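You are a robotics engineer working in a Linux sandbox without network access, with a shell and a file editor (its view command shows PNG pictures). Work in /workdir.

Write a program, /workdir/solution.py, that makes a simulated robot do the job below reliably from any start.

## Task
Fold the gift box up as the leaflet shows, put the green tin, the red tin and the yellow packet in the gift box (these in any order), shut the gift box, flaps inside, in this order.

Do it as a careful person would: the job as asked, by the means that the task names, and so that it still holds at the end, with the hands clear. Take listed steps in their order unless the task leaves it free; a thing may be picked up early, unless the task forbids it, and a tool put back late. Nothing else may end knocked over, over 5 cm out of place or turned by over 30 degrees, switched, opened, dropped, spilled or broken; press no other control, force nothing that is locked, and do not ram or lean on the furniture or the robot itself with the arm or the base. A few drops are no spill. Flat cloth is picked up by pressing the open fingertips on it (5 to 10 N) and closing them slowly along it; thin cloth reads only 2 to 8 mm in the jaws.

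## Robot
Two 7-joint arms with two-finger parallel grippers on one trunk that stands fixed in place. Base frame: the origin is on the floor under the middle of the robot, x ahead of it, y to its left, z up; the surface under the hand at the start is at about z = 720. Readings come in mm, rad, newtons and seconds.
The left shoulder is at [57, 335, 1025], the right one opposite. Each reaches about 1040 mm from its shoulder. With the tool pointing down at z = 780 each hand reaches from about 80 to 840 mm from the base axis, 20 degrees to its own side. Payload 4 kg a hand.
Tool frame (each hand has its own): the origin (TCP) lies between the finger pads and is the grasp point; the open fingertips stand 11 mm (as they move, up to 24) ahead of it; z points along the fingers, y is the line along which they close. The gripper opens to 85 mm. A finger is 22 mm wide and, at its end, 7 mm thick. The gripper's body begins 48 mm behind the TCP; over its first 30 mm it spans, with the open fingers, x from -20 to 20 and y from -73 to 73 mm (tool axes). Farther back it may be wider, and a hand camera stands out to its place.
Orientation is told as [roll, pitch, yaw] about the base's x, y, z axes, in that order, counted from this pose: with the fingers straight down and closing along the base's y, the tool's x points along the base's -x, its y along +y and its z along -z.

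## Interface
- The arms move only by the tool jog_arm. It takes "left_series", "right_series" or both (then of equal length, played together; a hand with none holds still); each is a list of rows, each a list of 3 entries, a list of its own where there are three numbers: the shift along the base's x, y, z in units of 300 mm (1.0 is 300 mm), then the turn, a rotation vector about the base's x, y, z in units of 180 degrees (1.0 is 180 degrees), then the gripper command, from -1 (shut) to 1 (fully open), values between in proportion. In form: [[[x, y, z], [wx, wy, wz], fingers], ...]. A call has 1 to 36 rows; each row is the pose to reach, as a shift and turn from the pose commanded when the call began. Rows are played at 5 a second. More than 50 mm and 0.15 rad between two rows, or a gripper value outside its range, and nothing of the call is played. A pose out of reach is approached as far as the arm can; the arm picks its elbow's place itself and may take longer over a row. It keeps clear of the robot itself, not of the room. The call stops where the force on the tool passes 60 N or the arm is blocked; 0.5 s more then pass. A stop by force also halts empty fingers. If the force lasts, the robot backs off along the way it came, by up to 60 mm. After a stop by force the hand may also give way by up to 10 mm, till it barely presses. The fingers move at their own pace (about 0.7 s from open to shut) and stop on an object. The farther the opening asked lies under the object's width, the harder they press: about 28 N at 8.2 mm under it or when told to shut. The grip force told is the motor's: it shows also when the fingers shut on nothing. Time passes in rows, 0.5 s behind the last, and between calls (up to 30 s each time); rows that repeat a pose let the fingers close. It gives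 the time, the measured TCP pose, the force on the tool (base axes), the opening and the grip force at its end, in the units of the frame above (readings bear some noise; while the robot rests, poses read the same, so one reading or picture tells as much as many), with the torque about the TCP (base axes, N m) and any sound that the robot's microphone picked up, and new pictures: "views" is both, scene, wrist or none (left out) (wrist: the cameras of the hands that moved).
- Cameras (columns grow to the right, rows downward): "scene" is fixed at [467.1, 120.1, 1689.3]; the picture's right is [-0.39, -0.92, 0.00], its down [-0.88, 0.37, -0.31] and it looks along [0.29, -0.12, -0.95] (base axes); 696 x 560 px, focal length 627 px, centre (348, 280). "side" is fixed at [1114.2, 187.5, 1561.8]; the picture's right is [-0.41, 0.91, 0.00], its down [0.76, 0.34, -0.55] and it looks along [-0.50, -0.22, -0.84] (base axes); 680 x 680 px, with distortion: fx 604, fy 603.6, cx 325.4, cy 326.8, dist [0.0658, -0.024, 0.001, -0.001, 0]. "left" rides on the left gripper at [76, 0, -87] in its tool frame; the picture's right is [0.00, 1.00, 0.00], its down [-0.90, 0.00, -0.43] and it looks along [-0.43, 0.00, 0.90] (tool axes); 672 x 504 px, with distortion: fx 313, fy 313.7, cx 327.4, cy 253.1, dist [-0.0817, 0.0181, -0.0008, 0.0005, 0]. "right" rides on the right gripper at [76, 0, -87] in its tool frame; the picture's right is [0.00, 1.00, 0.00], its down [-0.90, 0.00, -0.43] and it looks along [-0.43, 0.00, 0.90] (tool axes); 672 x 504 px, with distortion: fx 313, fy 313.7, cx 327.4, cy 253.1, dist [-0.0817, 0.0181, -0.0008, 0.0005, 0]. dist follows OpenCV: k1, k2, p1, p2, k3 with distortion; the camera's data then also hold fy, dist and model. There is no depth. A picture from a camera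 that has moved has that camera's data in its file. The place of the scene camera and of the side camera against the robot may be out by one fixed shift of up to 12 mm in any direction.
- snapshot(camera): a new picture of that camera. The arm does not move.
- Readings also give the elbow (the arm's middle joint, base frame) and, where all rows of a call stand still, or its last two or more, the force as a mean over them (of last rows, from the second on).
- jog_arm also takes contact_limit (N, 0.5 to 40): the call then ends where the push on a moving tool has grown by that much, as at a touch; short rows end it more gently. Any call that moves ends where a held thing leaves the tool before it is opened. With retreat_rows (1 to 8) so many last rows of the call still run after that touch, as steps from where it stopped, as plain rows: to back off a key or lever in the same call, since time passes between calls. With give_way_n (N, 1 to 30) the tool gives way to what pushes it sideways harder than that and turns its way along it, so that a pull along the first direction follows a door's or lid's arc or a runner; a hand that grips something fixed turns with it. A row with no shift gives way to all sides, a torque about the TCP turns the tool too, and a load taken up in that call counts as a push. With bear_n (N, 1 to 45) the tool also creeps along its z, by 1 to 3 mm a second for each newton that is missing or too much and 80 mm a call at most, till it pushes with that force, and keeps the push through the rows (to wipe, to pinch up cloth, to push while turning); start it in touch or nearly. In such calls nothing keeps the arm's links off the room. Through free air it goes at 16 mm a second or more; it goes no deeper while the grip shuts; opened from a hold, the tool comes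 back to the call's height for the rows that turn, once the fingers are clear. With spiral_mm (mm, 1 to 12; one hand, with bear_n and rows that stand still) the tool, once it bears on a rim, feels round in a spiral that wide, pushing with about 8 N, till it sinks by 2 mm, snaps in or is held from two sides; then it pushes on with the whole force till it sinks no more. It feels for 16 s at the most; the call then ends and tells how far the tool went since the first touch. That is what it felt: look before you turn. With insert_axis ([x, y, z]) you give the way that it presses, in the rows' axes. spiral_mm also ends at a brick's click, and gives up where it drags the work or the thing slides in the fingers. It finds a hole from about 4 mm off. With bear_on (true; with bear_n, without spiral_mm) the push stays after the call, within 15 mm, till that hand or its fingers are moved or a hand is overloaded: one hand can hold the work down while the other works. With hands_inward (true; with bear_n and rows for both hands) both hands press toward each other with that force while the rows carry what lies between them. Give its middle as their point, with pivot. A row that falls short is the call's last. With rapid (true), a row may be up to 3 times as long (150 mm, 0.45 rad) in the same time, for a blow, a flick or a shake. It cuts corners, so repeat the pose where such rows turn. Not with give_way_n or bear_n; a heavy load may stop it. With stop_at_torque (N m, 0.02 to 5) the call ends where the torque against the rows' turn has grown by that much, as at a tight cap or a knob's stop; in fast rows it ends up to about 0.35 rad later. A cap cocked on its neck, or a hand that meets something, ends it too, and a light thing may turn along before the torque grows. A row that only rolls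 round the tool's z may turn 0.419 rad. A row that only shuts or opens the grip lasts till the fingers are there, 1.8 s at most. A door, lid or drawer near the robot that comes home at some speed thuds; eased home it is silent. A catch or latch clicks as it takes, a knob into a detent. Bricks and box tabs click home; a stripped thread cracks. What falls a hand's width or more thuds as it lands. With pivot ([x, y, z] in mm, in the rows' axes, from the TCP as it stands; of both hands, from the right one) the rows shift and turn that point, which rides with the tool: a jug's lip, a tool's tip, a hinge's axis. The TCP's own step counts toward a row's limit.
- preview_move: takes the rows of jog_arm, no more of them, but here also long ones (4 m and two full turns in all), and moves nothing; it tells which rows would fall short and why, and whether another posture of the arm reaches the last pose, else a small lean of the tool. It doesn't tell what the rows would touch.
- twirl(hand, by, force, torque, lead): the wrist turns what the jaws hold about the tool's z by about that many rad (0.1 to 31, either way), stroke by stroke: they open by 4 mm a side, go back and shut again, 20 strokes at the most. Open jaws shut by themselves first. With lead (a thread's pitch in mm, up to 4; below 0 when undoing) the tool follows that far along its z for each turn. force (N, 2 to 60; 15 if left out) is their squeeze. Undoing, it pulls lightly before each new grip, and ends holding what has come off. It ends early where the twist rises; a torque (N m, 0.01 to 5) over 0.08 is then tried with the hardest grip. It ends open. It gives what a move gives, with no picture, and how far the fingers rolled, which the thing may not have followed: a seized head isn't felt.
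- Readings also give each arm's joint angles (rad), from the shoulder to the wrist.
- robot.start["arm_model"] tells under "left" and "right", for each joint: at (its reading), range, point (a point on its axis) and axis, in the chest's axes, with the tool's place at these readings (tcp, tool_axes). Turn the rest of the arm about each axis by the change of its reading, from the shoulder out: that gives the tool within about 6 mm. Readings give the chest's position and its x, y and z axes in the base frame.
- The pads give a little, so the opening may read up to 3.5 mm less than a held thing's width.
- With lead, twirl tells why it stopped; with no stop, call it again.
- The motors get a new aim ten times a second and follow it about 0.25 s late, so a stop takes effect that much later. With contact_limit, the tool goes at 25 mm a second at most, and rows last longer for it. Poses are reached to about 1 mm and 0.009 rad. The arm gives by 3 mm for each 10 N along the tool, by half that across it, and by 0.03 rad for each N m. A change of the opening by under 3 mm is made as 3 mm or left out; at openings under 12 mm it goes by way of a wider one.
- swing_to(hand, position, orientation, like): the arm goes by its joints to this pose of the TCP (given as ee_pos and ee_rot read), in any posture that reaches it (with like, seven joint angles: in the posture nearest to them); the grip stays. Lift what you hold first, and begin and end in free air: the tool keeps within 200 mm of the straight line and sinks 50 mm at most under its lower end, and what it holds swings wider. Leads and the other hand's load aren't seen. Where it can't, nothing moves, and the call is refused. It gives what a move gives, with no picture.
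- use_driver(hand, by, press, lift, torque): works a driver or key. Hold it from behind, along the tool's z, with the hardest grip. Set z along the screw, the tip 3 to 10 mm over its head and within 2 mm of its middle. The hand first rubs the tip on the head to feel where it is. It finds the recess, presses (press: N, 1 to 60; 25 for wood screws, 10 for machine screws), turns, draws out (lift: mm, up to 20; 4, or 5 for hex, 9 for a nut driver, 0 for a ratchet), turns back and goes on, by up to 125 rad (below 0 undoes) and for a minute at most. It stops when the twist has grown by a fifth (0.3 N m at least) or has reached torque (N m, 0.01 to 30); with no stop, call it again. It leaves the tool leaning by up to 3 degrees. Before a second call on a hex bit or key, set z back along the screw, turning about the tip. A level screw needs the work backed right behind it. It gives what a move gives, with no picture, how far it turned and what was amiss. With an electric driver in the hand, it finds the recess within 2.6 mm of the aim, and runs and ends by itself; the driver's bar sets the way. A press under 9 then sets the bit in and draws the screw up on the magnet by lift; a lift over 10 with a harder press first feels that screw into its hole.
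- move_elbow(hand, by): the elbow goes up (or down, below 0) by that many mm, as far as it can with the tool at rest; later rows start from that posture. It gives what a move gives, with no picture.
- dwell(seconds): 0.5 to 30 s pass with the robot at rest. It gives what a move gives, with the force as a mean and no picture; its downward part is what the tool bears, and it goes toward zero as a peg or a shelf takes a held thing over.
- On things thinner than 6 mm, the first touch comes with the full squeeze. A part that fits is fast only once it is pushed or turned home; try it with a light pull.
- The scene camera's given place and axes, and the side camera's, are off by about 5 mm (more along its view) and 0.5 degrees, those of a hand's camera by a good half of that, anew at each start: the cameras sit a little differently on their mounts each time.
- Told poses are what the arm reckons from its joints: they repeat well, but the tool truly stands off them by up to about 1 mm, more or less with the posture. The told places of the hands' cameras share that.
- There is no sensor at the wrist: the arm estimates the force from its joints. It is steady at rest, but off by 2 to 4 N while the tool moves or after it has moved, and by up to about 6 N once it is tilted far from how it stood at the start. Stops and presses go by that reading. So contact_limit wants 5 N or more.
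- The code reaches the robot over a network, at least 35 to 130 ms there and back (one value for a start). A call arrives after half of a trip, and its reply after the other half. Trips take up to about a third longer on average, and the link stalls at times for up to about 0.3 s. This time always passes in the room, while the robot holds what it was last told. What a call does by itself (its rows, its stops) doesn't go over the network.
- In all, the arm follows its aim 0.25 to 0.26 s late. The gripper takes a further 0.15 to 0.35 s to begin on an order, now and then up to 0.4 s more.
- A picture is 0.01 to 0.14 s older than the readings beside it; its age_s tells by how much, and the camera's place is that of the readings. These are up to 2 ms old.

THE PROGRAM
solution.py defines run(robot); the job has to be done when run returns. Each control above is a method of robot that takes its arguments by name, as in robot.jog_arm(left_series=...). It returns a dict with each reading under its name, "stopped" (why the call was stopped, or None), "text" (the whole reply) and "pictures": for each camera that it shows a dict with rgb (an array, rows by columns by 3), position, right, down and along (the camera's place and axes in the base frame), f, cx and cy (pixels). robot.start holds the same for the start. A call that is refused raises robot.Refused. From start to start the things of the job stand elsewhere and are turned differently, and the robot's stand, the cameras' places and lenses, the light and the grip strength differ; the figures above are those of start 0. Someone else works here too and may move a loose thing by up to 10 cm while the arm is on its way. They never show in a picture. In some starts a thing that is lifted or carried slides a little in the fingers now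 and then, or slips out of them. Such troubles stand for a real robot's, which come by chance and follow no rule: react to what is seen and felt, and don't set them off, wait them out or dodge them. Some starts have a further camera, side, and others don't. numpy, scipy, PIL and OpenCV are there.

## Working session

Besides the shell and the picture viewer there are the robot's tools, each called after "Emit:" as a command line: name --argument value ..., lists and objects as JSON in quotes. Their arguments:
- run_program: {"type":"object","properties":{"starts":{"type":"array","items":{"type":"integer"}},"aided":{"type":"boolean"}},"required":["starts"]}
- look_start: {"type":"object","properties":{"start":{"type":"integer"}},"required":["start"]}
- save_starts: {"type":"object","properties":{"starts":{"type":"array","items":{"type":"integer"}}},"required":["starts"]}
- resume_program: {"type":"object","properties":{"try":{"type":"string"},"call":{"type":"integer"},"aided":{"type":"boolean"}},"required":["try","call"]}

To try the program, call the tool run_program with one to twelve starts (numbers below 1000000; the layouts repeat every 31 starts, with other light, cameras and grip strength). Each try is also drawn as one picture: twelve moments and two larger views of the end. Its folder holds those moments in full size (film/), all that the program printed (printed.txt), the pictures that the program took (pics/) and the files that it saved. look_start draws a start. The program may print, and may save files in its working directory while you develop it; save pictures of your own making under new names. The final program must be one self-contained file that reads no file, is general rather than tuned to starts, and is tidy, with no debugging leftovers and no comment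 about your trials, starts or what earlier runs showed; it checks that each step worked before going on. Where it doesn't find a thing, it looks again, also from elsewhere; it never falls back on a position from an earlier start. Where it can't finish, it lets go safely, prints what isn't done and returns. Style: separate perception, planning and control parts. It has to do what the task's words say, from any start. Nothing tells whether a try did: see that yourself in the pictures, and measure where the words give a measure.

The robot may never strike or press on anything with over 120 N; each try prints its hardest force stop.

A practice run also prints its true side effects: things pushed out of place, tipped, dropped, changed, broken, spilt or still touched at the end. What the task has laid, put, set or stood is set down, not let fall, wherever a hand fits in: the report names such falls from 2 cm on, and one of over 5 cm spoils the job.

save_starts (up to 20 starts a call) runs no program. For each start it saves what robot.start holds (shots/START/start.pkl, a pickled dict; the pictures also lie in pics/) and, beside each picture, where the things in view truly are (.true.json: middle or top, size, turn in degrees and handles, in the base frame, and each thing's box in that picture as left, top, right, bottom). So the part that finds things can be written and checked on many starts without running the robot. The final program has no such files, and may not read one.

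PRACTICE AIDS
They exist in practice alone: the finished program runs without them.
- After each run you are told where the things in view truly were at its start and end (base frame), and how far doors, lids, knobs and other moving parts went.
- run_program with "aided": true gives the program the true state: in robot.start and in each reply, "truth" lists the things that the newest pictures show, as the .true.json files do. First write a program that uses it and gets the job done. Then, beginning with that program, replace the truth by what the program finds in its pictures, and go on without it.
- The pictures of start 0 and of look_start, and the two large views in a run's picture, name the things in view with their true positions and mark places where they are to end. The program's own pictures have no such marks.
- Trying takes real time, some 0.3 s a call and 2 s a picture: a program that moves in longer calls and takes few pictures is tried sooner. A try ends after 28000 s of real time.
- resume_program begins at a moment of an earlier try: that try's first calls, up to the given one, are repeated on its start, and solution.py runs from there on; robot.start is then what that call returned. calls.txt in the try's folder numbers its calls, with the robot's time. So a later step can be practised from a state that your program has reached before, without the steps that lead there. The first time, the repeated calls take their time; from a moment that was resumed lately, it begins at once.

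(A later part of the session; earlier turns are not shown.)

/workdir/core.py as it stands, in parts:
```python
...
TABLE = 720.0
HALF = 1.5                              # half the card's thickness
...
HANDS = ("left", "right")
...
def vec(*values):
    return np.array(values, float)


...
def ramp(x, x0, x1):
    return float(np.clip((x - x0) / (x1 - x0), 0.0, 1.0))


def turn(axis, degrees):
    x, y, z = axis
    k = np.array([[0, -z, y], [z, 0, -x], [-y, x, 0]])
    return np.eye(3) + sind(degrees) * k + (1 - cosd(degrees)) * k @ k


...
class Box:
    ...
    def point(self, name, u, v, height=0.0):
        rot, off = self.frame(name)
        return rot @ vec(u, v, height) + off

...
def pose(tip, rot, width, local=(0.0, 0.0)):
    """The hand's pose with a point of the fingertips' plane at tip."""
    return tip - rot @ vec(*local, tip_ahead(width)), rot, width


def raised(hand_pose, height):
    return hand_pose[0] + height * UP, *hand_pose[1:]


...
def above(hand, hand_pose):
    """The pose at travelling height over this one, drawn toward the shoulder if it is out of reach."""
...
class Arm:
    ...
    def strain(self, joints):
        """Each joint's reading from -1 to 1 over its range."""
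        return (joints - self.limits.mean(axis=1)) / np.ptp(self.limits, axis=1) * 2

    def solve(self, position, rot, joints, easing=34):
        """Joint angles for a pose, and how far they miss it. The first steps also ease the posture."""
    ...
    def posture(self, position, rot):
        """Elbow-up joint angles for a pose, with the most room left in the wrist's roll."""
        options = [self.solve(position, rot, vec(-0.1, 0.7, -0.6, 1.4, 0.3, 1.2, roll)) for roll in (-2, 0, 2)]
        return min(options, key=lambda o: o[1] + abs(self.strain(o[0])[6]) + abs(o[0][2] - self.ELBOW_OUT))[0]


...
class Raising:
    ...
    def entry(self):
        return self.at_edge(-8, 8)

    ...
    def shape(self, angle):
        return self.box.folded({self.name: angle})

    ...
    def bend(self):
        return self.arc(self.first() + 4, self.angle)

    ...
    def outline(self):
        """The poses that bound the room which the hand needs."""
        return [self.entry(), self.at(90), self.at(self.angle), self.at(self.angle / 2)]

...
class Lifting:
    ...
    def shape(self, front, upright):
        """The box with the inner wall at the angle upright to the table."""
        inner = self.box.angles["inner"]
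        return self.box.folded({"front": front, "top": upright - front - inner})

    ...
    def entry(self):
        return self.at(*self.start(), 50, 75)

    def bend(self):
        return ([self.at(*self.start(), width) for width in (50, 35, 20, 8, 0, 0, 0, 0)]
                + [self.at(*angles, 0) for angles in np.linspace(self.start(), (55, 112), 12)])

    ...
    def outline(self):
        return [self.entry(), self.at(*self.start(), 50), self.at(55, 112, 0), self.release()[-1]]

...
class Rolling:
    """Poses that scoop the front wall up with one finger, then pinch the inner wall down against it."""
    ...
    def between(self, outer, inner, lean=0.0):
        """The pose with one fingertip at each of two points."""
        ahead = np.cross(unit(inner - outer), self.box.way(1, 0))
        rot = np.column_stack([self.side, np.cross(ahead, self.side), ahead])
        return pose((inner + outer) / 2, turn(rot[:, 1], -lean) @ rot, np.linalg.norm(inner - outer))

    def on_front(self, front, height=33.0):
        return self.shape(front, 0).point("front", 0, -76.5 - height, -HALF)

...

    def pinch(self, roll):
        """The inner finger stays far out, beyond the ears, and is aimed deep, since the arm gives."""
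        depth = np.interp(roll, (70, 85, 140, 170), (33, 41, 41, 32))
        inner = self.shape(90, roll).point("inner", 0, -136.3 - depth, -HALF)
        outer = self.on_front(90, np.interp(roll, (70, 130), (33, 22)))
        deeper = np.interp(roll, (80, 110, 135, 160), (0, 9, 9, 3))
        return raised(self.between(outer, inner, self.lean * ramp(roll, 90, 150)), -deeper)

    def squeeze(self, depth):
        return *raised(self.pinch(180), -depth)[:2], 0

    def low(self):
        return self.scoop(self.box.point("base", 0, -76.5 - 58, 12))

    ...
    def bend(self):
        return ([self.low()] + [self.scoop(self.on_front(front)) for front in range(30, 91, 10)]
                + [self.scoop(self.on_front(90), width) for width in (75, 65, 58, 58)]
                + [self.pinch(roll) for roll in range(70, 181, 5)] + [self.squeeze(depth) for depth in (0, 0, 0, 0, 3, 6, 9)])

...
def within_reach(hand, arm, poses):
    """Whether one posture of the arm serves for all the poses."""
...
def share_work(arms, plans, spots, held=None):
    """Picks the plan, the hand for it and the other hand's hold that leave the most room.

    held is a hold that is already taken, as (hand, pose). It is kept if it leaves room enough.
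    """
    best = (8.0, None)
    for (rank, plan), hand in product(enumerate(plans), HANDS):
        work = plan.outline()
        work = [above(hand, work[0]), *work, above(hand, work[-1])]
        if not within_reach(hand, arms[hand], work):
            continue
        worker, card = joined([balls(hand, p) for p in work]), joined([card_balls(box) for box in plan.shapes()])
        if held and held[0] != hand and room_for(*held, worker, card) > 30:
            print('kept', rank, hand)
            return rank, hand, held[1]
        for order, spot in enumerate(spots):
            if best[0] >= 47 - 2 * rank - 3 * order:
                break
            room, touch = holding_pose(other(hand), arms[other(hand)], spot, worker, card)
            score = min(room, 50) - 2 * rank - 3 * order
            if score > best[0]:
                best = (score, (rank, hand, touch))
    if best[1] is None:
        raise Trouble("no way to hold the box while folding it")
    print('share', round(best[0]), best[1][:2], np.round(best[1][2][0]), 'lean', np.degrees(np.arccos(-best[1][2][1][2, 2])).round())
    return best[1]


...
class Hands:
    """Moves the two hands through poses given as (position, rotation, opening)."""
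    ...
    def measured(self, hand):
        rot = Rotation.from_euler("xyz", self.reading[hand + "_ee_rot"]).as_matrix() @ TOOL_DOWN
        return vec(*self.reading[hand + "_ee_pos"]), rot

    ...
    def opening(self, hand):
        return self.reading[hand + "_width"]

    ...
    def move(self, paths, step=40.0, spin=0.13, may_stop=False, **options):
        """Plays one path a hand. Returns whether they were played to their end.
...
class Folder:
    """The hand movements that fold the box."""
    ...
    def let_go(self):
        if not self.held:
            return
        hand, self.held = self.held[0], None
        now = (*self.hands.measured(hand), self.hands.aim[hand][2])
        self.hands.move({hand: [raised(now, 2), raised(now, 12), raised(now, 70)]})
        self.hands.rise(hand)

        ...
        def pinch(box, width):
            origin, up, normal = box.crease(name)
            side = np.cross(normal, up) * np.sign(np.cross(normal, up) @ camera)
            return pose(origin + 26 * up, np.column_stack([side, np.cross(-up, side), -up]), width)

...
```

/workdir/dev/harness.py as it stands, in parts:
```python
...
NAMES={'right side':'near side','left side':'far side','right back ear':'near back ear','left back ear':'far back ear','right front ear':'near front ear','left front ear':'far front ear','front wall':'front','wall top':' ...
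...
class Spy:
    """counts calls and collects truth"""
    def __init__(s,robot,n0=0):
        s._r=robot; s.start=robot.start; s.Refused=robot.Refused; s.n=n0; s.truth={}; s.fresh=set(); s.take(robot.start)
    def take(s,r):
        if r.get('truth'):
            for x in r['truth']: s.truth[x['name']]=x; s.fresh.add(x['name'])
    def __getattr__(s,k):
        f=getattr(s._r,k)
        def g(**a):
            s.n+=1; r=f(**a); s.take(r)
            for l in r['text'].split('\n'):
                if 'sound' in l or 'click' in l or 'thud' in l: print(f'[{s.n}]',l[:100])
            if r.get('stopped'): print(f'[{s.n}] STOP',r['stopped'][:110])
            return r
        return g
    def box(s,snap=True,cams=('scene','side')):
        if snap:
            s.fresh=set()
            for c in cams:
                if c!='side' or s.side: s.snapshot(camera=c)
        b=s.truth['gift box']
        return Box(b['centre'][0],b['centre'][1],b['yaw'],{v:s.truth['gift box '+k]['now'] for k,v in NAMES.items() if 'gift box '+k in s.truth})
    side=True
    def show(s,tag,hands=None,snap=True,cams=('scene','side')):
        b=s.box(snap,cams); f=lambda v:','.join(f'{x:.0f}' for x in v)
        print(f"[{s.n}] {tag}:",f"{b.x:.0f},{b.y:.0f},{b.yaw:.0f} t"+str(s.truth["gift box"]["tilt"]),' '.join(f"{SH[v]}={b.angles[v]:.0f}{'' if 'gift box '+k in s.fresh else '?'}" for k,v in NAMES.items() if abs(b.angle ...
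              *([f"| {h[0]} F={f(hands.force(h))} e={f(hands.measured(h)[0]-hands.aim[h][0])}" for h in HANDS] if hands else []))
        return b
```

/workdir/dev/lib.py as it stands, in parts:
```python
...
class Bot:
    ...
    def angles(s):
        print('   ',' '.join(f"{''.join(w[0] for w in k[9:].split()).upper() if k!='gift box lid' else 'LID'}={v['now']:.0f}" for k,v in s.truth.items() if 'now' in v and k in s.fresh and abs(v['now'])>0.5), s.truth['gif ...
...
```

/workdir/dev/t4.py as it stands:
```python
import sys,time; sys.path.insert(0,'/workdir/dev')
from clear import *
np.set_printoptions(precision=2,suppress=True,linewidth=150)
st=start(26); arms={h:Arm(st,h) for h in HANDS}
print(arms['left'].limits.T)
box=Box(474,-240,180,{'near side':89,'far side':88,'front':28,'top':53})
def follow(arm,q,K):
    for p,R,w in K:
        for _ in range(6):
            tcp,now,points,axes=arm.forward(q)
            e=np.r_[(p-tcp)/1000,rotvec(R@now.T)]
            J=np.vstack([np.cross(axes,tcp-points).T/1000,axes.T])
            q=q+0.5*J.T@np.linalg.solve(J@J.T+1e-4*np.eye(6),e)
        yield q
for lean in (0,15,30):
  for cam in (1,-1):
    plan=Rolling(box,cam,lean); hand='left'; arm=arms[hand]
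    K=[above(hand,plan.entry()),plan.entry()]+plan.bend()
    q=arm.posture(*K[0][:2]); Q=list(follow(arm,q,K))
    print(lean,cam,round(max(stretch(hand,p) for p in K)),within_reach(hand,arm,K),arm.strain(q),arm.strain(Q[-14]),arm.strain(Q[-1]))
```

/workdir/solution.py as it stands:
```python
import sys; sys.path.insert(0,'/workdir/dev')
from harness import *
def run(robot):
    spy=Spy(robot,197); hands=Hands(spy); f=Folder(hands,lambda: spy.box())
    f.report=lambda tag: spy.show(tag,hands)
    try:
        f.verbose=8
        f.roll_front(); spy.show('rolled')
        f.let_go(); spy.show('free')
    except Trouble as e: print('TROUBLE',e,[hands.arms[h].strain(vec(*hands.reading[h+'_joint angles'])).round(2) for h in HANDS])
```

Emit:
resume_program --try "032_start26" --call 197 --aided true

```text
start 26: the program ran to its end; ended at 477 s after 33 calls; force stops 0; side effects: gift box is still touched; gift box front is still touched; gift box inner is still touched; picture: runs/033_start26/film.png
truly, at the start (base frame, mm): gift box middle [486.0, -71.0, 721.0], turned 175.0 degrees; green tin middle [678.0, 298.0, 735.0], turned -55.0 degrees; gift box inside top [486.0, -72.0, 723.0], turned 175.0 degrees; red tin middle [600.0, 244.0, 735.0], turned -55.0 degrees; yellow packet middle [518.0, 187.0, 735.0], turned -55.0 degrees; narrow parts board middle [596.0, 241.0, 723.0], turned -55.0 degrees; gift box left side middle [599.0, -81.0, 721.0], turned to -0.0 degrees (shut 90.0, open 0.0); gift box back wall middle [477.0, -174.0, 721.0], turned to -0.0 degrees (shut 90.0, open 0.0); gift box left back ear middle [590.0, -183.0, 721.0], turned to 0.0 degrees (shut 90.0, open 0.0); gift box front wall middle [496.0, 32.0,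 721.0], turned to -0.0 degrees (shut 90.0, open 0.0); gift box inner wall middle [501.0, 91.0, 721.0], turned to -0.0 degrees (shut 90.0, open 0.0); gift box left front ear middle [608.0, 21.0, 721.0], turned to -0.0 degrees (shut 90.0, open 0.0); gift box right side middle [374.0, -60.0, 721.0], turned to -0.0 degrees (shut 90.0, open 0.0); gift box lid middle [468.0, -271.0, 721.0], turned to 0.0 degrees (shut 90.0, open 0.0); gift box right back ear middle [365.0, -162.0, 721.0], turned to 0.0 degrees (shut 90.0, open 0.0); gift box left lid wing middle [569.0, -284.0, 721.0], turned to 0.0 degrees (shut 90.0, open 0.0)
truly, at the end (base frame, mm): gift box middle [475.0, -240.0, 721.0], turned 180.0 degrees; green tin middle [678.0, 298.0, 735.0], turned -55.0 degrees; gift box inside top [475.0, -242.0, 723.0], turned 180.0 degrees; red tin middle [600.0, 244.0, 735.0], turned -55.0 degrees; yellow packet middle [518.0, 187.0, 735.0], turned -55.0 degrees; gift box wall top middle [475.0, -168.0, 774.0], turned to 98.0 degrees (shut 90.0, open 0.0); gift box front wall middle [475.0, -164.0, 748.0], turned to 90.5 degrees (shut 90.0, open 0.0); gift box inner wall middle [475.0, -188.0, 754.0], turned to 40.2 degrees (shut 90.0, open 0.0); gift box right front ear middle [418.0, -167.0, 748.0], turned to 90.0 degrees (shut 90.0, open 0.0); gift box left back ear middle [531.0, -314.0, 748.0], turned to 90.3 degrees (shut 90.0, open 0.0); gift box left front ear middle [532.0, -168.0, 748.0], turned to 90.0 degrees (shut 90.0, open 0.0); gift box back wall middle [474.0, -343.0, 721.0], turned to 0.2 degrees (shut 90.0, open 0.0); gift box right back ear middle [417.0, -314.0, 748.0], turned to 88.5 degrees (shut 90.0, open 0.0); gift box left side middle [561.0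, -241.0, 748.0], turned to 90.3 degrees (shut 90.0, open 0.0); gift box right side middle [388.0, -240.0, 748.0], turned to 90.2 degrees (shut 90.0, open 0.0); gift box lid middle [473.0, -441.0, 722.0], turned to -0.2 degrees (shut 90.0, open 0.0)
truly, parts that move: gift box left side turns from 90 (shut) to 0 (open) degrees: -0 at the start, -0 to 92.8 on the way, 90.3 at the end; gift box back wall turns from 90 (shut) to 0 (open) degrees: -0 at the start, -0 to 0.2 on the way, 0.2 at the end; gift box left back ear turns from 90 (shut) to 0 (open) degrees: 0 at the start, -13.3 to 151.9 on the way, 90.3 at the end; gift box front wall turns from 90 (shut) to 0 (open) degrees: -0 at the start, -0 to 90.5 on the way, 90.5 at the end; gift box inner wall turns from 90 (shut) to 0 (open) degrees: -0 at the start, -0 to 40.2 on the way, 40.2 at the end; gift box left front ear turns from 90 (shut) to 0 (open) degrees: -0 at the start, -13.4 to 149.7 on the way, 90 at the end; gift box right side turns from 90 (shut) to 0 (open) degrees: -0 at the start, -0 to 90.2 on the way, 90.2 at the end; gift box lid turns from 90 (shut) to 0 (open) degrees: 0 at the start, -0.2 to 0 on the way, -0.2 at the end
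share 38 (4, 'left') [ 480. -280.  750.] lean 20.0
[211] 0: 474,-240,180 t0 NS=89 FS=88 NBE=88 FBE=90 NFE=89 FFE=89 front=84 top=52 inner=2 | l F=-1,6,-0 e=-0,2,-0 | r F=0,0,34 e=5,1,15
[214] 8: 474,-240,180 t0 NS=89 FS=88 NBE=88 FBE=90 NFE=90 FFE=90 front=89 top=73 inner=4 | l F=0,1,1 e=0,0,1 | r F=0,0,34 e=5,1,15
[217] 16: 474,-240,180 t0 NS=90 FS=90 NBE=88 FBE=90 NFE=91 FFE=92 front=90 top=98 inner=32 | l F=-2,3,1 e=0,1,1 | r F=0,0,34 e=5,1,15
TROUBLE left hand out of reach, approached as far as the arm can: row 1 (row 1: joint 7 at its end (1 is at the shoulder); short by 2.0 mm and 0.07 rad) [array([ 0.51,  0.57,  0.4 ,  0.28, -0.52,  0.43, -1.  ]), array([-0.12,  0.43, -0.18,  0.3 ,  0.09,  0.43, -0.42])]
```

```bash
cd /workdir && cat >> dev/t4.py <<'E'
print()
for lean in (0,15,30):
  for cam in (1,-1):
    plan=Rolling(box,cam,lean); K=plan.outline(); K=[above(hand,K[0]),*K,above(hand,K[-1])]
    q=arm.posture(*K[0][:2]); out=[]
    for p,R,w in K:
        q,m=arm.solve(p,R,q,0); out.append(f"{m:.0f}/{arm.strain(q)[6]:.2f}/{arm.strain(q)[2]:.2f}")
    print(lean,cam,within_reach(hand,arm,K),out)
E
python dev/t4.py | tail -6
```

```text
0 1 False ['0/-0.81/-0.23', '0/-0.67/-0.27', '0/-0.68/-0.28', '67/-0.99/0.26', '158/-0.99/0.45', '175/-0.99/0.54']
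0 -1 True ['0/0.22/-0.23', '0/0.35/-0.28', '0/0.34/-0.29', '0/-0.11/0.10', '0/-0.22/0.17', '0/-0.24/0.18']
15 1 False ['0/-0.81/-0.23', '0/-0.67/-0.27', '0/-0.68/-0.28', '52/-0.99/0.29', '136/-0.99/0.51', '132/-0.99/0.62']
15 -1 True ['0/0.22/-0.23', '0/0.35/-0.28', '0/0.34/-0.29', '0/-0.09/0.16', '0/-0.22/0.26', '0/-0.22/0.28']
30 1 True ['0/-0.81/-0.23', '0/-0.67/-0.27', '0/-0.68/-0.28', '0/-0.68/-0.27', '0/-0.63/-0.23', '0/-0.56/-0.26']
30 -1 True ['0/0.22/-0.23', '0/0.35/-0.28', '0/0.34/-0.29', '0/0.35/-0.27', '0/0.40/-0.23', '0/0.47/-0.27']
```

```bash
cd /workdir && cat >> dev/t4.py <<'E'
plan=Rolling(box,1,30); K=[above(hand,plan.entry()),plan.entry()]+plan.bend()
q=arm.posture(*K[0][:2])
for k,q in list(zip(K,follow(arm,q,K)))[::3]: print(k[0].round(),k[1][:,2],k[1][:,0],round(k[2]),q)
q=arm.posture(*K[0][:2])
for k in plan.outline():
    q,m=arm.solve(*k[:2],q,0); print(k[0].round(),k[1][:,2],q,m)
E
python dev/t4.py | tail -19
```

```text
[474. -91. 910.] [-0.   -0.83 -0.56] [-1.  0.  0.] 84 [-0.07  0.84 -0.7   1.84 -1.13  0.45 -2.47]
[ 474. -148.  778.] [-0.   -0.83 -0.56] [-1.  0.  0.] 84 [-0.05  1.3  -0.92  1.74 -1.33  0.09 -2.  ]
[ 474. -160.  791.] [-0.   -0.83 -0.56] [-1.  0.  0.] 84 [-0.01  1.26 -0.89  1.73 -1.33  0.12 -2.05]
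[ 474. -176.  796.] [-0.   -0.83 -0.56] [-1.  0.  0.] 84 [ 0.03  1.24 -0.87  1.7  -1.33  0.12 -2.09]
[ 474. -162.  789.] [-0.   -0.83 -0.56] [-1.  0.  0.] 58 [-0.01  1.26 -0.89  1.72 -1.33  0.11 -2.05]
[ 474. -165.  787.] [-0.   -0.73 -0.68] [-1.  0.  0.] 52 [ 0.23  1.04 -0.56  1.68 -1.22  0.27 -2.42]
[ 474. -171.  780.] [-0.  -0.6 -0.8] [-1.  0.  0.] 54 [ 0.54  0.93 -0.18  1.58 -1.01  0.43 -2.87]
[ 471. -174.  771.] [ 0.13 -0.47 -0.87] [-0.99 -0.06 -0.11] 50 [ 0.77  0.88  0.01  1.61 -0.95  0.33 -3.08]
[ 468. -175.  764.] [ 0.26 -0.34 -0.9 ] [-0.97 -0.09 -0.24] 44 [ 1.06  0.89  0.3   1.61 -0.87  0.31 -3.32]
[ 465. -176.  759.] [ 0.38 -0.19 -0.9 ] [-0.92 -0.08 -0.37] 37 [ 1.36  0.99  0.63  1.57 -0.76  0.39 -3.59]
[ 462. -174.  760.] [ 0.5  -0.07 -0.86] [-0.87 -0.04 -0.5 ] 28 [ 1.56  1.11  0.86  1.52 -0.67  0.48 -3.79]
[ 462. -170.  762.] [ 0.5  -0.04 -0.87] [-0.87 -0.02 -0.5 ] 18 [ 1.57  1.12  0.89  1.51 -0.65  0.52 -3.8 ]
[ 462. -169.  761.] [ 0.5   0.07 -0.86] [-0.87  0.04 -0.5 ] 10 [ 1.59  1.19  0.97  1.38 -0.57  0.71 -3.87]
[ 462. -169.  761.] [ 0.5   0.07 -0.86] [-0.87  0.04 -0.5 ] 0 [ 1.59  1.19  0.97  1.38 -0.57  0.71 -3.87]
[ 462. -169.  755.] [ 0.5   0.07 -0.86] [-0.87  0.04 -0.5 ] 0 [ 1.59  1.2   0.96  1.38 -0.58  0.7  -3.87]
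[474. -91. 794.] [-0.   -0.83 -0.56] [-0.14  1.2  -0.83  1.84 -1.28  0.21 -2.05] 0.0048131541094635286
[ 474. -176.  796.] [-0.   -0.83 -0.56] [ 0.04  1.24 -0.87  1.7  -1.35  0.13 -2.08] 0.024455212235305616
[ 466. -175.  760.] [ 0.34 -0.26 -0.9 ] [ 0.51  1.08 -0.81  1.57 -1.65 -0.76 -2.09] 0.022035643477231692
[ 462. -169.  761.] [ 0.5   0.07 -0.86] [ 0.78  1.14 -0.7   1.34 -1.77 -1.16 -1.93] 0.012511590183258705
```

```bash
cd /workdir && python - <<'E'
s=open('core.py').read()
s=s.replace('''        if not within_reach(hand, arms[hand], work):
            continue
''','''        if not all(within_reach(hand, arms[hand], path) for path in (work, work[:2] + plan.bend())):
            continue
''')
open('core.py','w').write(s)
E
```

```text
(no output)
```

Emit:
resume_program --try "032_start26" --call 197 --aided true

```text
start 26: the program ran to its end; ended at 472 s after 40 calls; force stops 0; side effects: none; picture: runs/034_start26/film.png
truly, at the start (base frame, mm): gift box middle [486.0, -71.0, 721.0], turned 175.0 degrees; green tin middle [678.0, 298.0, 735.0], turned -55.0 degrees; gift box inside top [486.0, -72.0, 723.0], turned 175.0 degrees; red tin middle [600.0, 244.0, 735.0], turned -55.0 degrees; yellow packet middle [518.0, 187.0, 735.0], turned -55.0 degrees; narrow parts board middle [596.0, 241.0, 723.0], turned -55.0 degrees; gift box left side middle [599.0, -81.0, 721.0], turned to -0.0 degrees (shut 90.0, open 0.0); gift box back wall middle [477.0, -174.0, 721.0], turned to -0.0 degrees (shut 90.0, open 0.0); gift box left back ear middle [590.0, -183.0, 721.0], turned to 0.0 degrees (shut 90.0, open 0.0); gift box front wall middle [496.0, 32.0, 721.0], turned to -0.0 degrees (shut 90.0, open 0.0); gift box inner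 wall middle [501.0, 91.0, 721.0], turned to -0.0 degrees (shut 90.0, open 0.0); gift box left front ear middle [608.0, 21.0, 721.0], turned to -0.0 degrees (shut 90.0, open 0.0); gift box right side middle [374.0, -60.0, 721.0], turned to -0.0 degrees (shut 90.0, open 0.0); gift box lid middle [468.0, -271.0, 721.0], turned to 0.0 degrees (shut 90.0, open 0.0); gift box right back ear middle [365.0, -162.0, 721.0], turned to 0.0 degrees (shut 90.0, open 0.0); gift box left lid wing middle [569.0, -284.0, 721.0], turned to 0.0 degrees (shut 90.0, open 0.0)
truly, at the end (base frame, mm): gift box middle [474.0, -240.0, 721.0], turned 180.0 degrees; green tin middle [678.0, 298.0, 735.0], turned -55.0 degrees; gift box inside top [474.0, -241.0, 723.0], turned 180.0 degrees; red tin middle [600.0, 244.0, 735.0], turned -55.0 degrees; yellow packet middle [518.0, 187.0, 735.0], turned -55.0 degrees; gift box inner wall middle [475.0, -155.0, 783.0], turned to 40.9 degrees (shut 90.0, open 0.0); gift box wall top middle [475.0, -131.0, 767.0], turned to 56.4 degrees (shut 90.0, open 0.0); gift box front wall middle [475.0, -147.0, 742.0], turned to 51.8 degrees (shut 90.0, open 0.0); gift box left front ear middle [533.0, -166.0, 749.0], turned to 89.0 degrees (shut 90.0, open 0.0); gift box right front ear middle [417.0, -166.0, 748.0], turned to 89.3 degrees (shut 90.0, open 0.0); gift box right back ear middle [416.0, -313.0, 748.0], turned to 88.5 degrees (shut 90.0, open 0.0); gift box left back ear middle [532.0, -313.0, 749.0], turned to 90.3 degrees (shut 90.0, open 0.0); gift box right side middle [387.0, -239.0, 748.0], turned to 89.3 degrees (shut 90.0, open 0.0); gift box left side middle [562.0, -240.0, 748.0], turned to 88.2 degrees (shut 90.0, open 0.0);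 gift box back wall middle [474.0, -343.0, 722.0], turned to 0.3 degrees (shut 90.0, open 0.0); gift box lid middle [473.0, -441.0, 722.0], turned to -0.3 degrees (shut 90.0, open 0.0)
truly, parts that move: gift box left side turns from 90 (shut) to 0 (open) degrees: -0 at the start, -0 to 90 on the way, 88.2 at the end; gift box back wall turns from 90 (shut) to 0 (open) degrees: -0 at the start, -0 to 0.5 on the way, 0.3 at the end; gift box left back ear turns from 90 (shut) to 0 (open) degrees: 0 at the start, 0 to 90.4 on the way, 90.3 at the end; gift box front wall turns from 90 (shut) to 0 (open) degrees: -0 at the start, -0 to 90.5 on the way, 51.8 at the end; gift box inner wall turns from 90 (shut) to 0 (open) degrees: -0 at the start, -0 to 74.5 on the way, 40.9 at the end; gift box left front ear turns from 90 (shut) to 0 (open) degrees: -0 at the start, -0 to 92.1 on the way, 89 at the end; gift box right side turns from 90 (shut) to 0 (open) degrees: -0 at the start, -0 to 90 on the way, 89.3 at the end; gift box lid turns from 90 (shut) to 0 (open) degrees: 0 at the start, -0.3 to 0 on the way, -0.3 at the end
share 31 (1, 'left') [ 473. -283.  750.] lean 20.0
[211] 0: 474,-240,180 t0 NS=89 FS=88 NBE=88 FBE=90 NFE=89 FFE=89 front=84 top=53 inner=2 | l F=-2,6,-2 e=-0,1,-0 | r F=-1,0,34 e=4,0,14
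[214] 8: 474,-240,180 t0 NS=89 FS=88 NBE=88 FBE=90 NFE=90 FFE=90 front=89 top=74 inner=4 | l F=-2,2,1 e=-0,-0,0 | r F=-2,0,34 e=4,0,14
[217] 16: 475,-240,180 t0 NS=90 FS=90 NBE=88 FBE=90 NFE=90 FFE=90 front=89 top=98 inner=26 | l F=1,3,5 e=1,1,4 | r F=-2,0,34 e=4,0,14
[220] 24: 475,-240,180 t0 NS=90 FS=90 NBE=88 FBE=90 NFE=90 FFE=90 front=89 top=97 inner=63 | l F=4,-1,-2 e=1,-1,-2 | r F=-1,-0,34 e=4,0,14
[223] 32: 474,-240,180 t0 NS=90 FS=90 NBE=88 FBE=90 NFE=90 FFE=90 front=90 top=88 inner=73 | l F=1,-2,1 e=1,-3,3 | r F=-2,0,34 e=4,0,14
[226] 40: 474,-240,180 t0 NS=90 FS=90 NBE=88 FBE=90 NFE=92 FFE=92 front=90 top=88 inner=74 | l F=-2,2,10 e=1,-3,9 | r F=-1,0,33 e=4,0,14
[229] bent: 474,-240,180 t0 NS=90 FS=90 NBE=88 FBE=90 NFE=92 FFE=92 front=90 top=87 inner=74 | l F=-2,3,11 e=1,-3,9 | r F=-1,0,34 e=4,0,14
[233] rolled: 474,-240,180 t0 NS=89 FS=88 NBE=88 FBE=90 NFE=89 FFE=89 front=52 top=56 inner=41
[237] free: 474,-240,180 t0 NS=89 FS=88 NBE=88 FBE=90 NFE=89 FFE=89 front=52 top=56 inner=41
```

```bash
cd /workdir && python - <<'E'
s=open('core.py').read()
old=s[s.index("    def pinch(self, roll):"):s.index("    def low(self):")]
new='''    def pinch(self, roll):
        """The inner finger stays near the free edge, where it has the most leverage."""
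        inner = self.shape(90, roll).point("inner", 0, -136.3 - np.interp(roll, (70, 85, 150), (33, 41, 44)), -HALF)
        outer = self.on_front(90, min(33, inner[2] - TABLE - HALF))
        deeper = np.interp(roll, (80, 110, 130, 150), (0, 5, 5, 0))
        return raised(self.between(outer, inner, self.lean * ramp(roll, 90, 150)), -deeper)

    def squeeze(self, height):
        return *raised(self.pinch(180), height)[:2], 0

'''
s=s.replace(old,new)
s=s.replace("[self.squeeze(depth) for depth in (0, 0, 0, 0, 3, 6, 9)]","[self.squeeze(height) for height in (0, 0, 0, 2, 4, 4, 4, 4, 2, 0, -2, -4, -6)]")
open('core.py','w').write(s)
s=open('dev/harness.py').read()
s=s.replace("e={f(hands.measured(h)[0]-hands.aim[h][0])}\"","e={f(hands.measured(h)[0]-hands.aim[h][0])} w={hands.opening(h):.0f}/{hands.reading[h+'_grasp_force']:.0f}\"")
s=s.replace("for k,v in NAMES.items() if abs(b.angles[v])>1),","for k,v in NAMES.items() if abs(b.angles[v])>1 and not (s.brief and ('side' in v or 'ear' in v.split()) and abs(b.angles[v]-90)<3.5)),").replace("    side=True\n","    side=True; brief=True\n")
open('dev/harness.py','w').write(s)
E
sed -i 's/f.verbose=8/f.verbose=4/' solution.py
```

```text
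(no output)
```

Emit:
resume_program --try "032_start26" --call 197 --aided true

```text
start 26: the program ran to its end; ended at 480 s after 58 calls; force stops 0; side effects: none; picture: runs/035_start26/film.png
truly, at the start (base frame, mm): gift box middle [486.0, -71.0, 721.0], turned 175.0 degrees; green tin middle [678.0, 298.0, 735.0], turned -55.0 degrees; gift box inside top [486.0, -72.0, 723.0], turned 175.0 degrees; red tin middle [600.0, 244.0, 735.0], turned -55.0 degrees; yellow packet middle [518.0, 187.0, 735.0], turned -55.0 degrees; narrow parts board middle [596.0, 241.0, 723.0], turned -55.0 degrees; gift box left side middle [599.0, -81.0, 721.0], turned to -0.0 degrees (shut 90.0, open 0.0); gift box back wall middle [477.0, -174.0, 721.0], turned to -0.0 degrees (shut 90.0, open 0.0); gift box left back ear middle [590.0, -183.0, 721.0], turned to 0.0 degrees (shut 90.0, open 0.0); gift box front wall middle [496.0, 32.0, 721.0], turned to -0.0 degrees (shut 90.0, open 0.0); gift box inner wall middle [501.0, 91.0, 721.0], turned to -0.0 degrees (shut 90.0, open 0.0); gift box left front ear middle [608.0, 21.0, 721.0], turned to -0.0 degrees (shut 90.0, open 0.0); gift box right side middle [374.0, -60.0, 721.0], turned to -0.0 degrees (shut 90.0, open 0.0); gift box lid middle [468.0, -271.0, 721.0], turned to 0.0 degrees (shut 90.0, open 0.0); gift box right back ear middle [365.0, -162.0, 721.0], turned to 0.0 degrees (shut 90.0, open 0.0); gift box left lid wing middle [569.0, -284.0, 721.0], turned to 0.0 degrees (shut 90.0, open 0.0)
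truly, at the end (base frame, mm): gift box middle [475.0, -240.0, 721.0], turned 180.0 degrees; green tin middle [678.0, 298.0, 735.0], turned -55.0 degrees; gift box inside top [475.0, -242.0, 723.0], turned 180.0 degrees; red tin middle [600.0, 244.0, 735.0], turned -55.0 degrees; yellow packet middle [518.0, 187.0, 735.0], turned -55.0 degrees; gift box inner wall middle [476.0, -154.0, 784.0], turned to 36.6 degrees (shut 90.0, open 0.0); gift box wall top middle [476.0, -132.0, 767.0], turned to 57.3 degrees (shut 90.0, open 0.0); gift box front wall middle [476.0, -147.0, 742.0], turned to 51.8 degrees (shut 90.0, open 0.0); gift box right back ear middle [417.0, -313.0, 748.0], turned to 88.5 degrees (shut 90.0, open 0.0); gift box right front ear middle [418.0, -166.0, 748.0], turned to 89.1 degrees (shut 90.0, open 0.0); gift box left front ear middle [534.0, -167.0, 749.0], turned to 89.0 degrees (shut 90.0, open 0.0); gift box left back ear middle [533.0, -313.0, 749.0], turned to 90.3 degrees (shut 90.0, open 0.0); gift box right side middle [388.0, -239.0, 748.0], turned to 89.3 degrees (shut 90.0, open 0.0); gift box left side middle [563.0, -240.0, 748.0], turned to 88.2 degrees (shut 90.0, open 0.0); gift box back wall middle [474.0, -343.0, 722.0], turned to 0.1 degrees (shut 90.0, open 0.0); gift box lid middle [474.0, -441.0, 722.0], turned to -0.2 degrees (shut 90.0, open 0.0)
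truly, parts that move: gift box left side turns from 90 (shut) to 0 (open) degrees: -0 at the start, -0 to 90.1 on the way, 88.2 at the end; gift box back wall turns from 90 (shut) to 0 (open) degrees: -0 at the start, -0 to 0.2 on the way, 0.1 at the end; gift box left back ear turns from 90 (shut) to 0 (open) degrees: 0 at the start, 0 to 90.4 on the way, 90.3 at the end; gift box front wall turns from 90 (shut) to 0 (open) degrees: -0 at the start, -0 to 90.5 on the way, 51.8 at the end; gift box inner wall turns from 90 (shut) to 0 (open) degrees: -0 at the start, -0 to 65.2 on the way, 36.6 at the end; gift box left front ear turns from 90 (shut) to 0 (open) degrees: -0 at the start, -0 to 90.8 on the way, 89 at the end; gift box right side turns from 90 (shut) to 0 (open) degrees: -0 at the start, -0 to 90.1 on the way, 89.3 at the end; gift box lid turns from 90 (shut) to 0 (open) degrees: 0 at the start, -0.2 to 0 on the way, -0.2 at the end
share 28 (1, 'left') [ 468. -285.  749.] lean 30.0
[210] 0: 474,-240,180 t0 front=47 top=52 inner=2 | l F=-1,4,-3 e=-0,0,-1 w=85/2 | r F=-2,-0,38 e=0,0,14 w=0/15
[213] 4: 475,-240,180 t0 front=84 top=52 inner=2 | l F=-1,6,0 e=0,2,0 w=85/2 | r F=-2,0,38 e=0,0,14 w=0/15
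[216] 8: 475,-240,180 t0 front=86 top=52 inner=2 | l F=-1,3,0 e=0,1,1 w=59/1 | r F=-2,-0,38 e=0,0,14 w=0/14
[219] 12: 475,-240,180 t0 front=89 top=73 inner=4 | l F=-2,1,0 e=0,0,-0 w=53/0 | r F=-3,-0,39 e=0,0,14 w=0/13
[222] 16: 475,-240,180 t0 front=90 top=90 inner=8 | l F=0,1,3 e=0,0,2 w=48/1 | r F=-2,0,38 e=0,0,14 w=0/14
[225] 20: 475,-240,180 t0 front=90 top=98 inner=22 | l F=1,2,5 e=0,1,2 w=42/2 | r F=-2,-0,39 e=0,0,14 w=0/14
[226] STOP stopped in row 4 (left hand): the held thing left the tool; the commanded pose is now the measured one
[229] 24: 475,-240,180 t0 front=90 top=98 inner=39 | l F=0,0,1 e=0,0,0 w=35/3 | r F=-2,-3,40 e=1,-1,14 w=0/15
[232] 28: 475,-240,180 t0 front=90 top=98 inner=60 | l F=0,3,7 e=1,-0,6 w=23/5 | r F=-2,-3,40 e=1,-1,14 w=0/15
[235] 32: 475,-240,180 t0 front=89 top=97 inner=63 | l F=0,-1,13 e=0,-5,9 w=22/19 | r F=-2,-3,40 e=1,-1,14 w=0/14
[238] 36: 475,-240,180 t0 front=89 top=96 inner=64 | l F=3,-3,6 e=1,-4,5 w=21/19 | r F=-2,-2,40 e=1,-1,14 w=0/14
[241] 40: 475,-240,180 t0 front=89 top=96 inner=64 | l F=2,-2,9 e=1,-4,7 w=21/19 | r F=-2,-2,40 e=1,-1,14 w=0/14
[244] 44: 475,-240,180 t0 front=89 top=96 inner=64 | l F=-1,1,20 e=1,-4,15 w=21/19 | r F=-1,-2,40 e=1,-1,14 w=0/14
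[247] bent: 475,-240,180 t0 front=89 top=95 inner=65 | l F=-2,1,20 e=1,-4,15 w=21/23 | r F=-1,-2,39 e=1,-1,14 w=0/14
[251] rolled: 475,-240,180 t0 front=52 top=57 inner=37
[255] free: 475,-240,180 t0 front=52 top=57 inner=37
```

```bash
cd /workdir && cat > solution.py <<'E'
import sys; sys.path.insert(0,'/workdir/dev')
from harness import *
def run(robot):
    spy=Spy(robot,235); hands=Hands(spy); f=Folder(hands,lambda: spy.box())
    p,R,w=hands.aim['right']; hands.aim['right']=(p-vec(1,-1,14),R,0)
    p,R,w=hands.aim['left']; hands.aim['left']=(p-vec(0,-5,9),R,10)
    p0=hands.aim['left'][0]
    print(p0,p,R.round(2))
    def go(tag,dv,dz,w):
        hands.move({'left':[(p0+vec(0,-dv,dz),R,w)]*5},step=5); spy.show(tag,hands,cams=('side',))
    try:
        go('up',0,10,10); go('w2',0,10,2); go('w0',0,10,0); go('w2',0,10,1)
        go('up more',0,15,1); go('up more',0,20,1)
        go('push',-8,15,1); go('push',-15,15,1)
        go('back',0,10,1); go('down',0,0,1)
    except Trouble as e: print('TROUBLE',e,[hands.arms[h].strain(vec(*hands.reading[h+'_joint angles'])).round(2) for h in HANDS])
E
```

```text
(no output)
```

Emit:
resume_program --try "035_start26" --call 235 --aided true

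```text
start 26: the program ran to its end; ended at 486 s after 20 calls; force stops 0; side effects: gift box is still touched; gift box front is still touched; gift box inner is still touched; picture: runs/036_start26/film.png
truly, at the start (base frame, mm): gift box middle [486.0, -71.0, 721.0], turned 175.0 degrees; green tin middle [678.0, 298.0, 735.0], turned -55.0 degrees; gift box inside top [486.0, -72.0, 723.0], turned 175.0 degrees; red tin middle [600.0, 244.0, 735.0], turned -55.0 degrees; yellow packet middle [518.0, 187.0, 735.0], turned -55.0 degrees; narrow parts board middle [596.0, 241.0, 723.0], turned -55.0 degrees; gift box left side middle [599.0, -81.0, 721.0], turned to -0.0 degrees (shut 90.0, open 0.0); gift box back wall middle [477.0, -174.0, 721.0], turned to -0.0 degrees (shut 90.0, open 0.0); gift box left back ear middle [590.0, -183.0, 721.0], turned to 0.0 degrees (shut 90.0, open 0.0); gift box front wall middle [496.0, 32.0, 721.0], turned to -0.0 degrees (shut 90.0, open 0.0); gift box inner wall middle [501.0, 91.0, 721.0], turned to -0.0 degrees (shut 90.0, open 0.0); gift box left front ear middle [608.0, 21.0, 721.0], turned to -0.0 degrees (shut 90.0, open 0.0); gift box right side middle [374.0, -60.0, 721.0], turned to -0.0 degrees (shut 90.0, open 0.0); gift box lid middle [468.0, -271.0, 721.0], turned to 0.0 degrees (shut 90.0, open 0.0); gift box right back ear middle [365.0, -162.0, 721.0], turned to 0.0 degrees (shut 90.0, open 0.0); gift box left lid wing middle [569.0, -284.0, 721.0], turned to 0.0 degrees (shut 90.0, open 0.0)
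truly, at the end (base frame, mm): gift box middle [475.0, -237.0, 721.0], turned -180.0 degrees; green tin middle [678.0, 298.0, 735.0], turned -55.0 degrees; gift box inside top [475.0, -238.0, 723.0], turned -180.0 degrees; red tin middle [600.0, 244.0, 735.0], turned -55.0 degrees; yellow packet middle [518.0, 187.0, 735.0], turned -55.0 degrees; gift box wall top middle [475.0, -164.0, 776.0], turned to 70.7 degrees (shut 90.0, open 0.0); gift box inner wall middle [475.0, -167.0, 750.0], turned to 109.4 degrees (shut 90.0, open 0.0); gift box front wall middle [475.0, -160.0, 748.0], turned to 90.5 degrees (shut 90.0, open 0.0); gift box right back ear middle [418.0, -311.0, 748.0], turned to 88.5 degrees (shut 90.0, open 0.0); gift box right front ear middle [418.0, -164.0, 748.0], turned to 90.0 degrees (shut 90.0, open 0.0); gift box left front ear middle [532.0, -163.0, 748.0], turned to 90.0 degrees (shut 90.0, open 0.0); gift box back wall middle [475.0, -340.0, 721.0], turned to 0.3 degrees (shut 90.0, open 0.0); gift box left back ear middle [533.0, -309.0, 748.0], turned to 90.3 degrees (shut 90.0, open 0.0); gift box right side middle [389.0, -237.0, 748.0], turned to 89.9 degrees (shut 90.0, open 0.0); gift box left side middle [562.0, -236.0, 748.0], turned to 89.9 degrees (shut 90.0, open 0.0); gift box lid middle [476.0, -438.0, 722.0], turned to -0.3 degrees (shut 90.0, open 0.0)
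truly, parts that move: gift box left side turns from 90 (shut) to 0 (open) degrees: -0 at the start, -0 to 90.1 on the way, 89.9 at the end; gift box back wall turns from 90 (shut) to 0 (open) degrees: -0 at the start, -0 to 1.3 on the way, 0.3 at the end; gift box left back ear turns from 90 (shut) to 0 (open) degrees: 0 at the start, 0 to 90.4 on the way, 90.3 at the end; gift box front wall turns from 90 (shut) to 0 (open) degrees: -0 at the start, -0 to 90.5 on the way, 90.5 at the end; gift box inner wall turns from 90 (shut) to 0 (open) degrees: -0 at the start, -0 to 110 on the way, 109.4 at the end; gift box left front ear turns from 90 (shut) to 0 (open) degrees: -0 at the start, -0 to 90.8 on the way, 90 at the end; gift box right side turns from 90 (shut) to 0 (open) degrees: -0 at the start, -0 to 90.1 on the way, 89.9 at the end; gift box lid turns from 90 (shut) to 0 (open) degrees: 0 at the start, -0.3 to 0 on the way, -0.3 at the end
[ 474.6 -166.4  755.2] [ 474.6 -171.4  764.2] [[ 1.   -0.    0.01]
 [-0.   -1.   -0.02]
 [ 0.01  0.02 -1.  ]]
[237] up: 475,-240,180 t0 front=89 top=96 inner=64 | l F=5,-6,-2 e=-0,-5,-1 w=21/20 | r F=-2,-2,40 e=1,-1,14 w=0/14
[239] w2: 475,-240,180 t0 front=89 top=96 inner=65 | l F=4,-5,-2 e=-0,-4,-1 w=21/18 | r F=-2,-2,40 e=1,-1,14 w=0/14
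[241] w0: 475,-239,180 t0 front=89 top=94 inner=67 | l F=5,-5,-1 e=-0,-4,-1 w=21/22 | r F=-2,-1,40 e=1,-0,14 w=0/15
[243] w2: 475,-239,180 t0 front=89 top=93 inner=68 | l F=5,-5,-2 e=-0,-4,-1 w=21/23 | r F=-2,-1,40 e=1,-0,14 w=0/14
[245] up more: 474,-239,-180 t0 front=89 top=77 inner=93 | l F=4,-3,-6 e=-1,-1,-4 w=16/19 | r F=-2,-0,40 e=1,0,14 w=0/14
[247] up more: 474,-238,-180 t1 front=90 top=70 inner=110 back=1 | l F=1,-0,-12 e=-2,2,-6 w=9/20 | r F=-3,-0,42 e=1,1,15 w=0/14
[249] push: 474,-238,-179 t0 front=90 top=70 inner=110 | l F=2,-6,-11 e=-2,-5,-3 w=10/20 | r F=-2,1,40 e=1,1,14 w=0/14
[251] push: 473,-235,-179 t0 front=90 top=70 inner=110 | l F=2,-13,-12 e=-4,-9,-3 w=10/21 | r F=-2,3,40 e=1,4,14 w=0/14
[253] back: 475,-236,-180 t0 front=90 top=70 inner=110 | l F=-4,10,0 e=-1,4,2 w=9/21 | r F=-1,3,39 e=1,3,14 w=0/14
[255] down: 475,-237,-180 t0 front=90 top=71 inner=109 | l F=-8,15,16 e=-1,3,12 w=9/20 | r F=-0,1,38 e=2,2,14 w=0/14
```

```bash
cd /workdir && cat > solution.py <<'E'
import sys; sys.path.insert(0,'/workdir/dev')
from harness import *
def run(robot):
    spy=Spy(robot,247); hands=Hands(spy); f=Folder(hands,lambda: spy.box())
    p,R,w=hands.aim['right']; hands.aim['right']=(p-vec(1,1,15),R,0)
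    p,R,w=hands.aim['left']; hands.aim['left']=(p-vec(-2,2,-6),R,0)
    tip=p+R[:,2]*24; tip[2]-=2; print(tip)
    def go(tag,lean,dz,w=0):
        P=raised(pose(tip,turn(Y,-lean)@R,10),dz)
        hands.move({'left':[(*P[:2],w)]*3},step=5,spin=0.08); spy.show(tag+f' z={hands.measured("left")[0][2]:.1f}',hands,cams=('side',))
    try:
        go('down',0,0); go('lean',30,0); go('lean',40,0); go('lean',45,-3)
        for dz in (-10,-18,-26,-32): go('press',45,dz)
        go('ease',45,-32,11)
        go('up',45,0,11); go('open',45,0,30); go('away',45,40,30)
        f.held=('right',None); f.let_go(); spy.show('free')
    except Trouble as e: print('TROUBLE',e,[hands.arms[h].strain(vec(*hands.reading[h+'_joint angles'])).round(2) for h in HANDS])
E
```

```text
(no output)
```

Emit:
resume_program --try "036_start26" --call 247 --aided true

```text
start 26: the program ran to its end; ended at 504 s after 28 calls; force stops 0; side effects: none; picture: runs/037_start26/film.png
truly, at the start (base frame, mm): gift box middle [486.0, -71.0, 721.0], turned 175.0 degrees; green tin middle [678.0, 298.0, 735.0], turned -55.0 degrees; gift box inside top [486.0, -72.0, 723.0], turned 175.0 degrees; red tin middle [600.0, 244.0, 735.0], turned -55.0 degrees; yellow packet middle [518.0, 187.0, 735.0], turned -55.0 degrees; narrow parts board middle [596.0, 241.0, 723.0], turned -55.0 degrees; gift box left side middle [599.0, -81.0, 721.0], turned to -0.0 degrees (shut 90.0, open 0.0); gift box back wall middle [477.0, -174.0, 721.0], turned to -0.0 degrees (shut 90.0, open 0.0); gift box left back ear middle [590.0, -183.0, 721.0], turned to 0.0 degrees (shut 90.0, open 0.0); gift box front wall middle [496.0, 32.0, 721.0], turned to -0.0 degrees (shut 90.0, open 0.0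); gift box inner wall middle [501.0, 91.0, 721.0], turned to -0.0 degrees (shut 90.0, open 0.0); gift box left front ear middle [608.0, 21.0, 721.0], turned to -0.0 degrees (shut 90.0, open 0.0); gift box right side middle [374.0, -60.0, 721.0], turned to -0.0 degrees (shut 90.0, open 0.0); gift box lid middle [468.0, -271.0, 721.0], turned to 0.0 degrees (shut 90.0, open 0.0); gift box right back ear middle [365.0, -162.0, 721.0], turned to 0.0 degrees (shut 90.0, open 0.0); gift box left lid wing middle [569.0, -284.0, 721.0], turned to 0.0 degrees (shut 90.0, open 0.0)
truly, at the end (base frame, mm): gift box middle [474.0, -238.0, 721.0], turned -180.0 degrees; green tin middle [678.0, 298.0, 735.0], turned -55.0 degrees; gift box inside top [474.0, -240.0, 723.0], turned -180.0 degrees; red tin middle [600.0, 244.0, 735.0], turned -55.0 degrees; yellow packet middle [518.0, 187.0, 735.0], turned -55.0 degrees; gift box wall top middle [474.0, -165.0, 775.0], turned to 86.6 degrees (shut 90.0, open 0.0); gift box inner wall middle [474.0, -169.0, 749.0], turned to 92.6 degrees (shut 90.0, open 0.0); gift box front wall middle [474.0, -162.0, 748.0], turned to 89.5 degrees (shut 90.0, open 0.0); gift box right front ear middle [417.0, -165.0, 748.0], turned to 89.6 degrees (shut 90.0, open 0.0); gift box left front ear middle [531.0, -165.0, 748.0], turned to 89.6 degrees (shut 90.0, open 0.0); gift box right side middle [388.0, -239.0, 748.0], turned to 89.9 degrees (shut 90.0, open 0.0); gift box left side middle [561.0, -238.0, 748.0], turned to 89.9 degrees (shut 90.0, open 0.0); gift box right back ear middle [418.0, -313.0, 748.0], turned to 88.5 degrees (shut 90.0, open 0.0); gift box left back ear middle [532.0, -311.0, 748.0], turned to 90.3 degrees (shut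 90.0, open 0.0); gift box back wall middle [475.0, -342.0, 722.0], turned to 0.2 degrees (shut 90.0, open 0.0); gift box lid middle [476.0, -440.0, 722.0], turned to -0.3 degrees (shut 90.0, open 0.0)
truly, parts that move: gift box left side turns from 90 (shut) to 0 (open) degrees: -0 at the start, -0 to 90.1 on the way, 89.9 at the end; gift box back wall turns from 90 (shut) to 0 (open) degrees: -0 at the start, -0 to 1.3 on the way, 0.2 at the end; gift box left back ear turns from 90 (shut) to 0 (open) degrees: 0 at the start, 0 to 90.3 on the way, 90.3 at the end; gift box front wall turns from 90 (shut) to 0 (open) degrees: -0 at the start, -0 to 90 on the way, 89.5 at the end; gift box inner wall turns from 90 (shut) to 0 (open) degrees: -0 at the start, -0 to 110 on the way, 92.6 at the end; gift box left front ear turns from 90 (shut) to 0 (open) degrees: -0 at the start, -0 to 89.6 on the way, 89.6 at the end; gift box right side turns from 90 (shut) to 0 (open) degrees: -0 at the start, -0 to 90.1 on the way, 89.9 at the end; gift box lid turns from 90 (shut) to 0 (open) degrees: 0 at the start, -0.3 to 0 on the way, -0.3 at the end
[ 473.14705849 -165.03173556  744.100636  ]
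[249] down z=767.2: 474,-238,-180 t0 front=90 top=71 inner=109 | l F=2,3,-7 e=0,1,-1 w=9/20 | r F=-2,-0,40 e=1,1,15 w=0/14
[251] lean z=765.4: 474,-238,-180 t0 front=90 top=71 inner=109 | l F=3,2,-3 e=1,1,0 w=9/20 | r F=-2,-0,40 e=1,1,15 w=0/14
[253] lean z=763.8: 474,-238,-180 t0 front=90 top=71 inner=109 | l F=4,2,0 e=1,1,1 w=9/20 | r F=-2,-0,40 e=1,1,15 w=0/14
[255] lean z=762.5: 474,-238,-180 t0 front=90 top=72 inner=108 | l F=3,5,4 e=1,1,4 w=9/20 | r F=-2,-0,40 e=1,1,15 w=0/14
[257] press z=762.0: 474,-238,-180 t0 front=90 top=74 inner=106 | l F=-0,9,16 e=1,1,11 w=10/20 | r F=-2,-0,40 e=1,1,15 w=0/14
[258] heard: click, click
[259] press z=758.0: 474,-238,-180 t0 front=90 top=81 inner=100 | l F=-2,10,23 e=1,1,15 w=10/21 | r F=-2,-0,39 e=1,1,15 w=0/14
[261] press z=751.5: 474,-238,-180 t0 front=90 top=81 inner=99 | l F=-2,9,25 e=1,1,16 w=10/20 | r F=-2,-1,39 e=1,1,15 w=0/14
[263] press z=750.3: 474,-239,-180 t0 front=90 top=85 inner=95 | l F=-3,12,34 e=1,1,21 w=10/20 | r F=-2,-0,39 e=1,1,15 w=0/14
[265] ease z=750.9: 474,-239,-180 t0 front=90 top=85 inner=94 | l F=-2,2,0 e=1,0,22 w=10/0 | r F=-2,-0,40 e=1,1,15 w=0/14
[267] up z=759.9: 474,-239,-180 t0 front=90 top=87 inner=93 | l F=-2,2,-0 e=-1,1,-1 w=10/0 | r F=-2,-0,40 e=1,1,15 w=0/14
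[269] open z=760.4: 474,-238,-180 t0 front=90 top=87 inner=93 | l F=-2,2,-1 e=-2,1,-1 w=30/0 | r F=-2,-0,40 e=1,1,15 w=0/15
[271] away z=800.2: 474,-238,-180 t0 front=90 top=87 inner=93 | l F=-1,0,0 e=-2,1,-1 w=30/0 | r F=-2,-0,40 e=1,1,15 w=0/14
[275] free: 474,-238,-180 t0 front=90 top=87 inner=93
```

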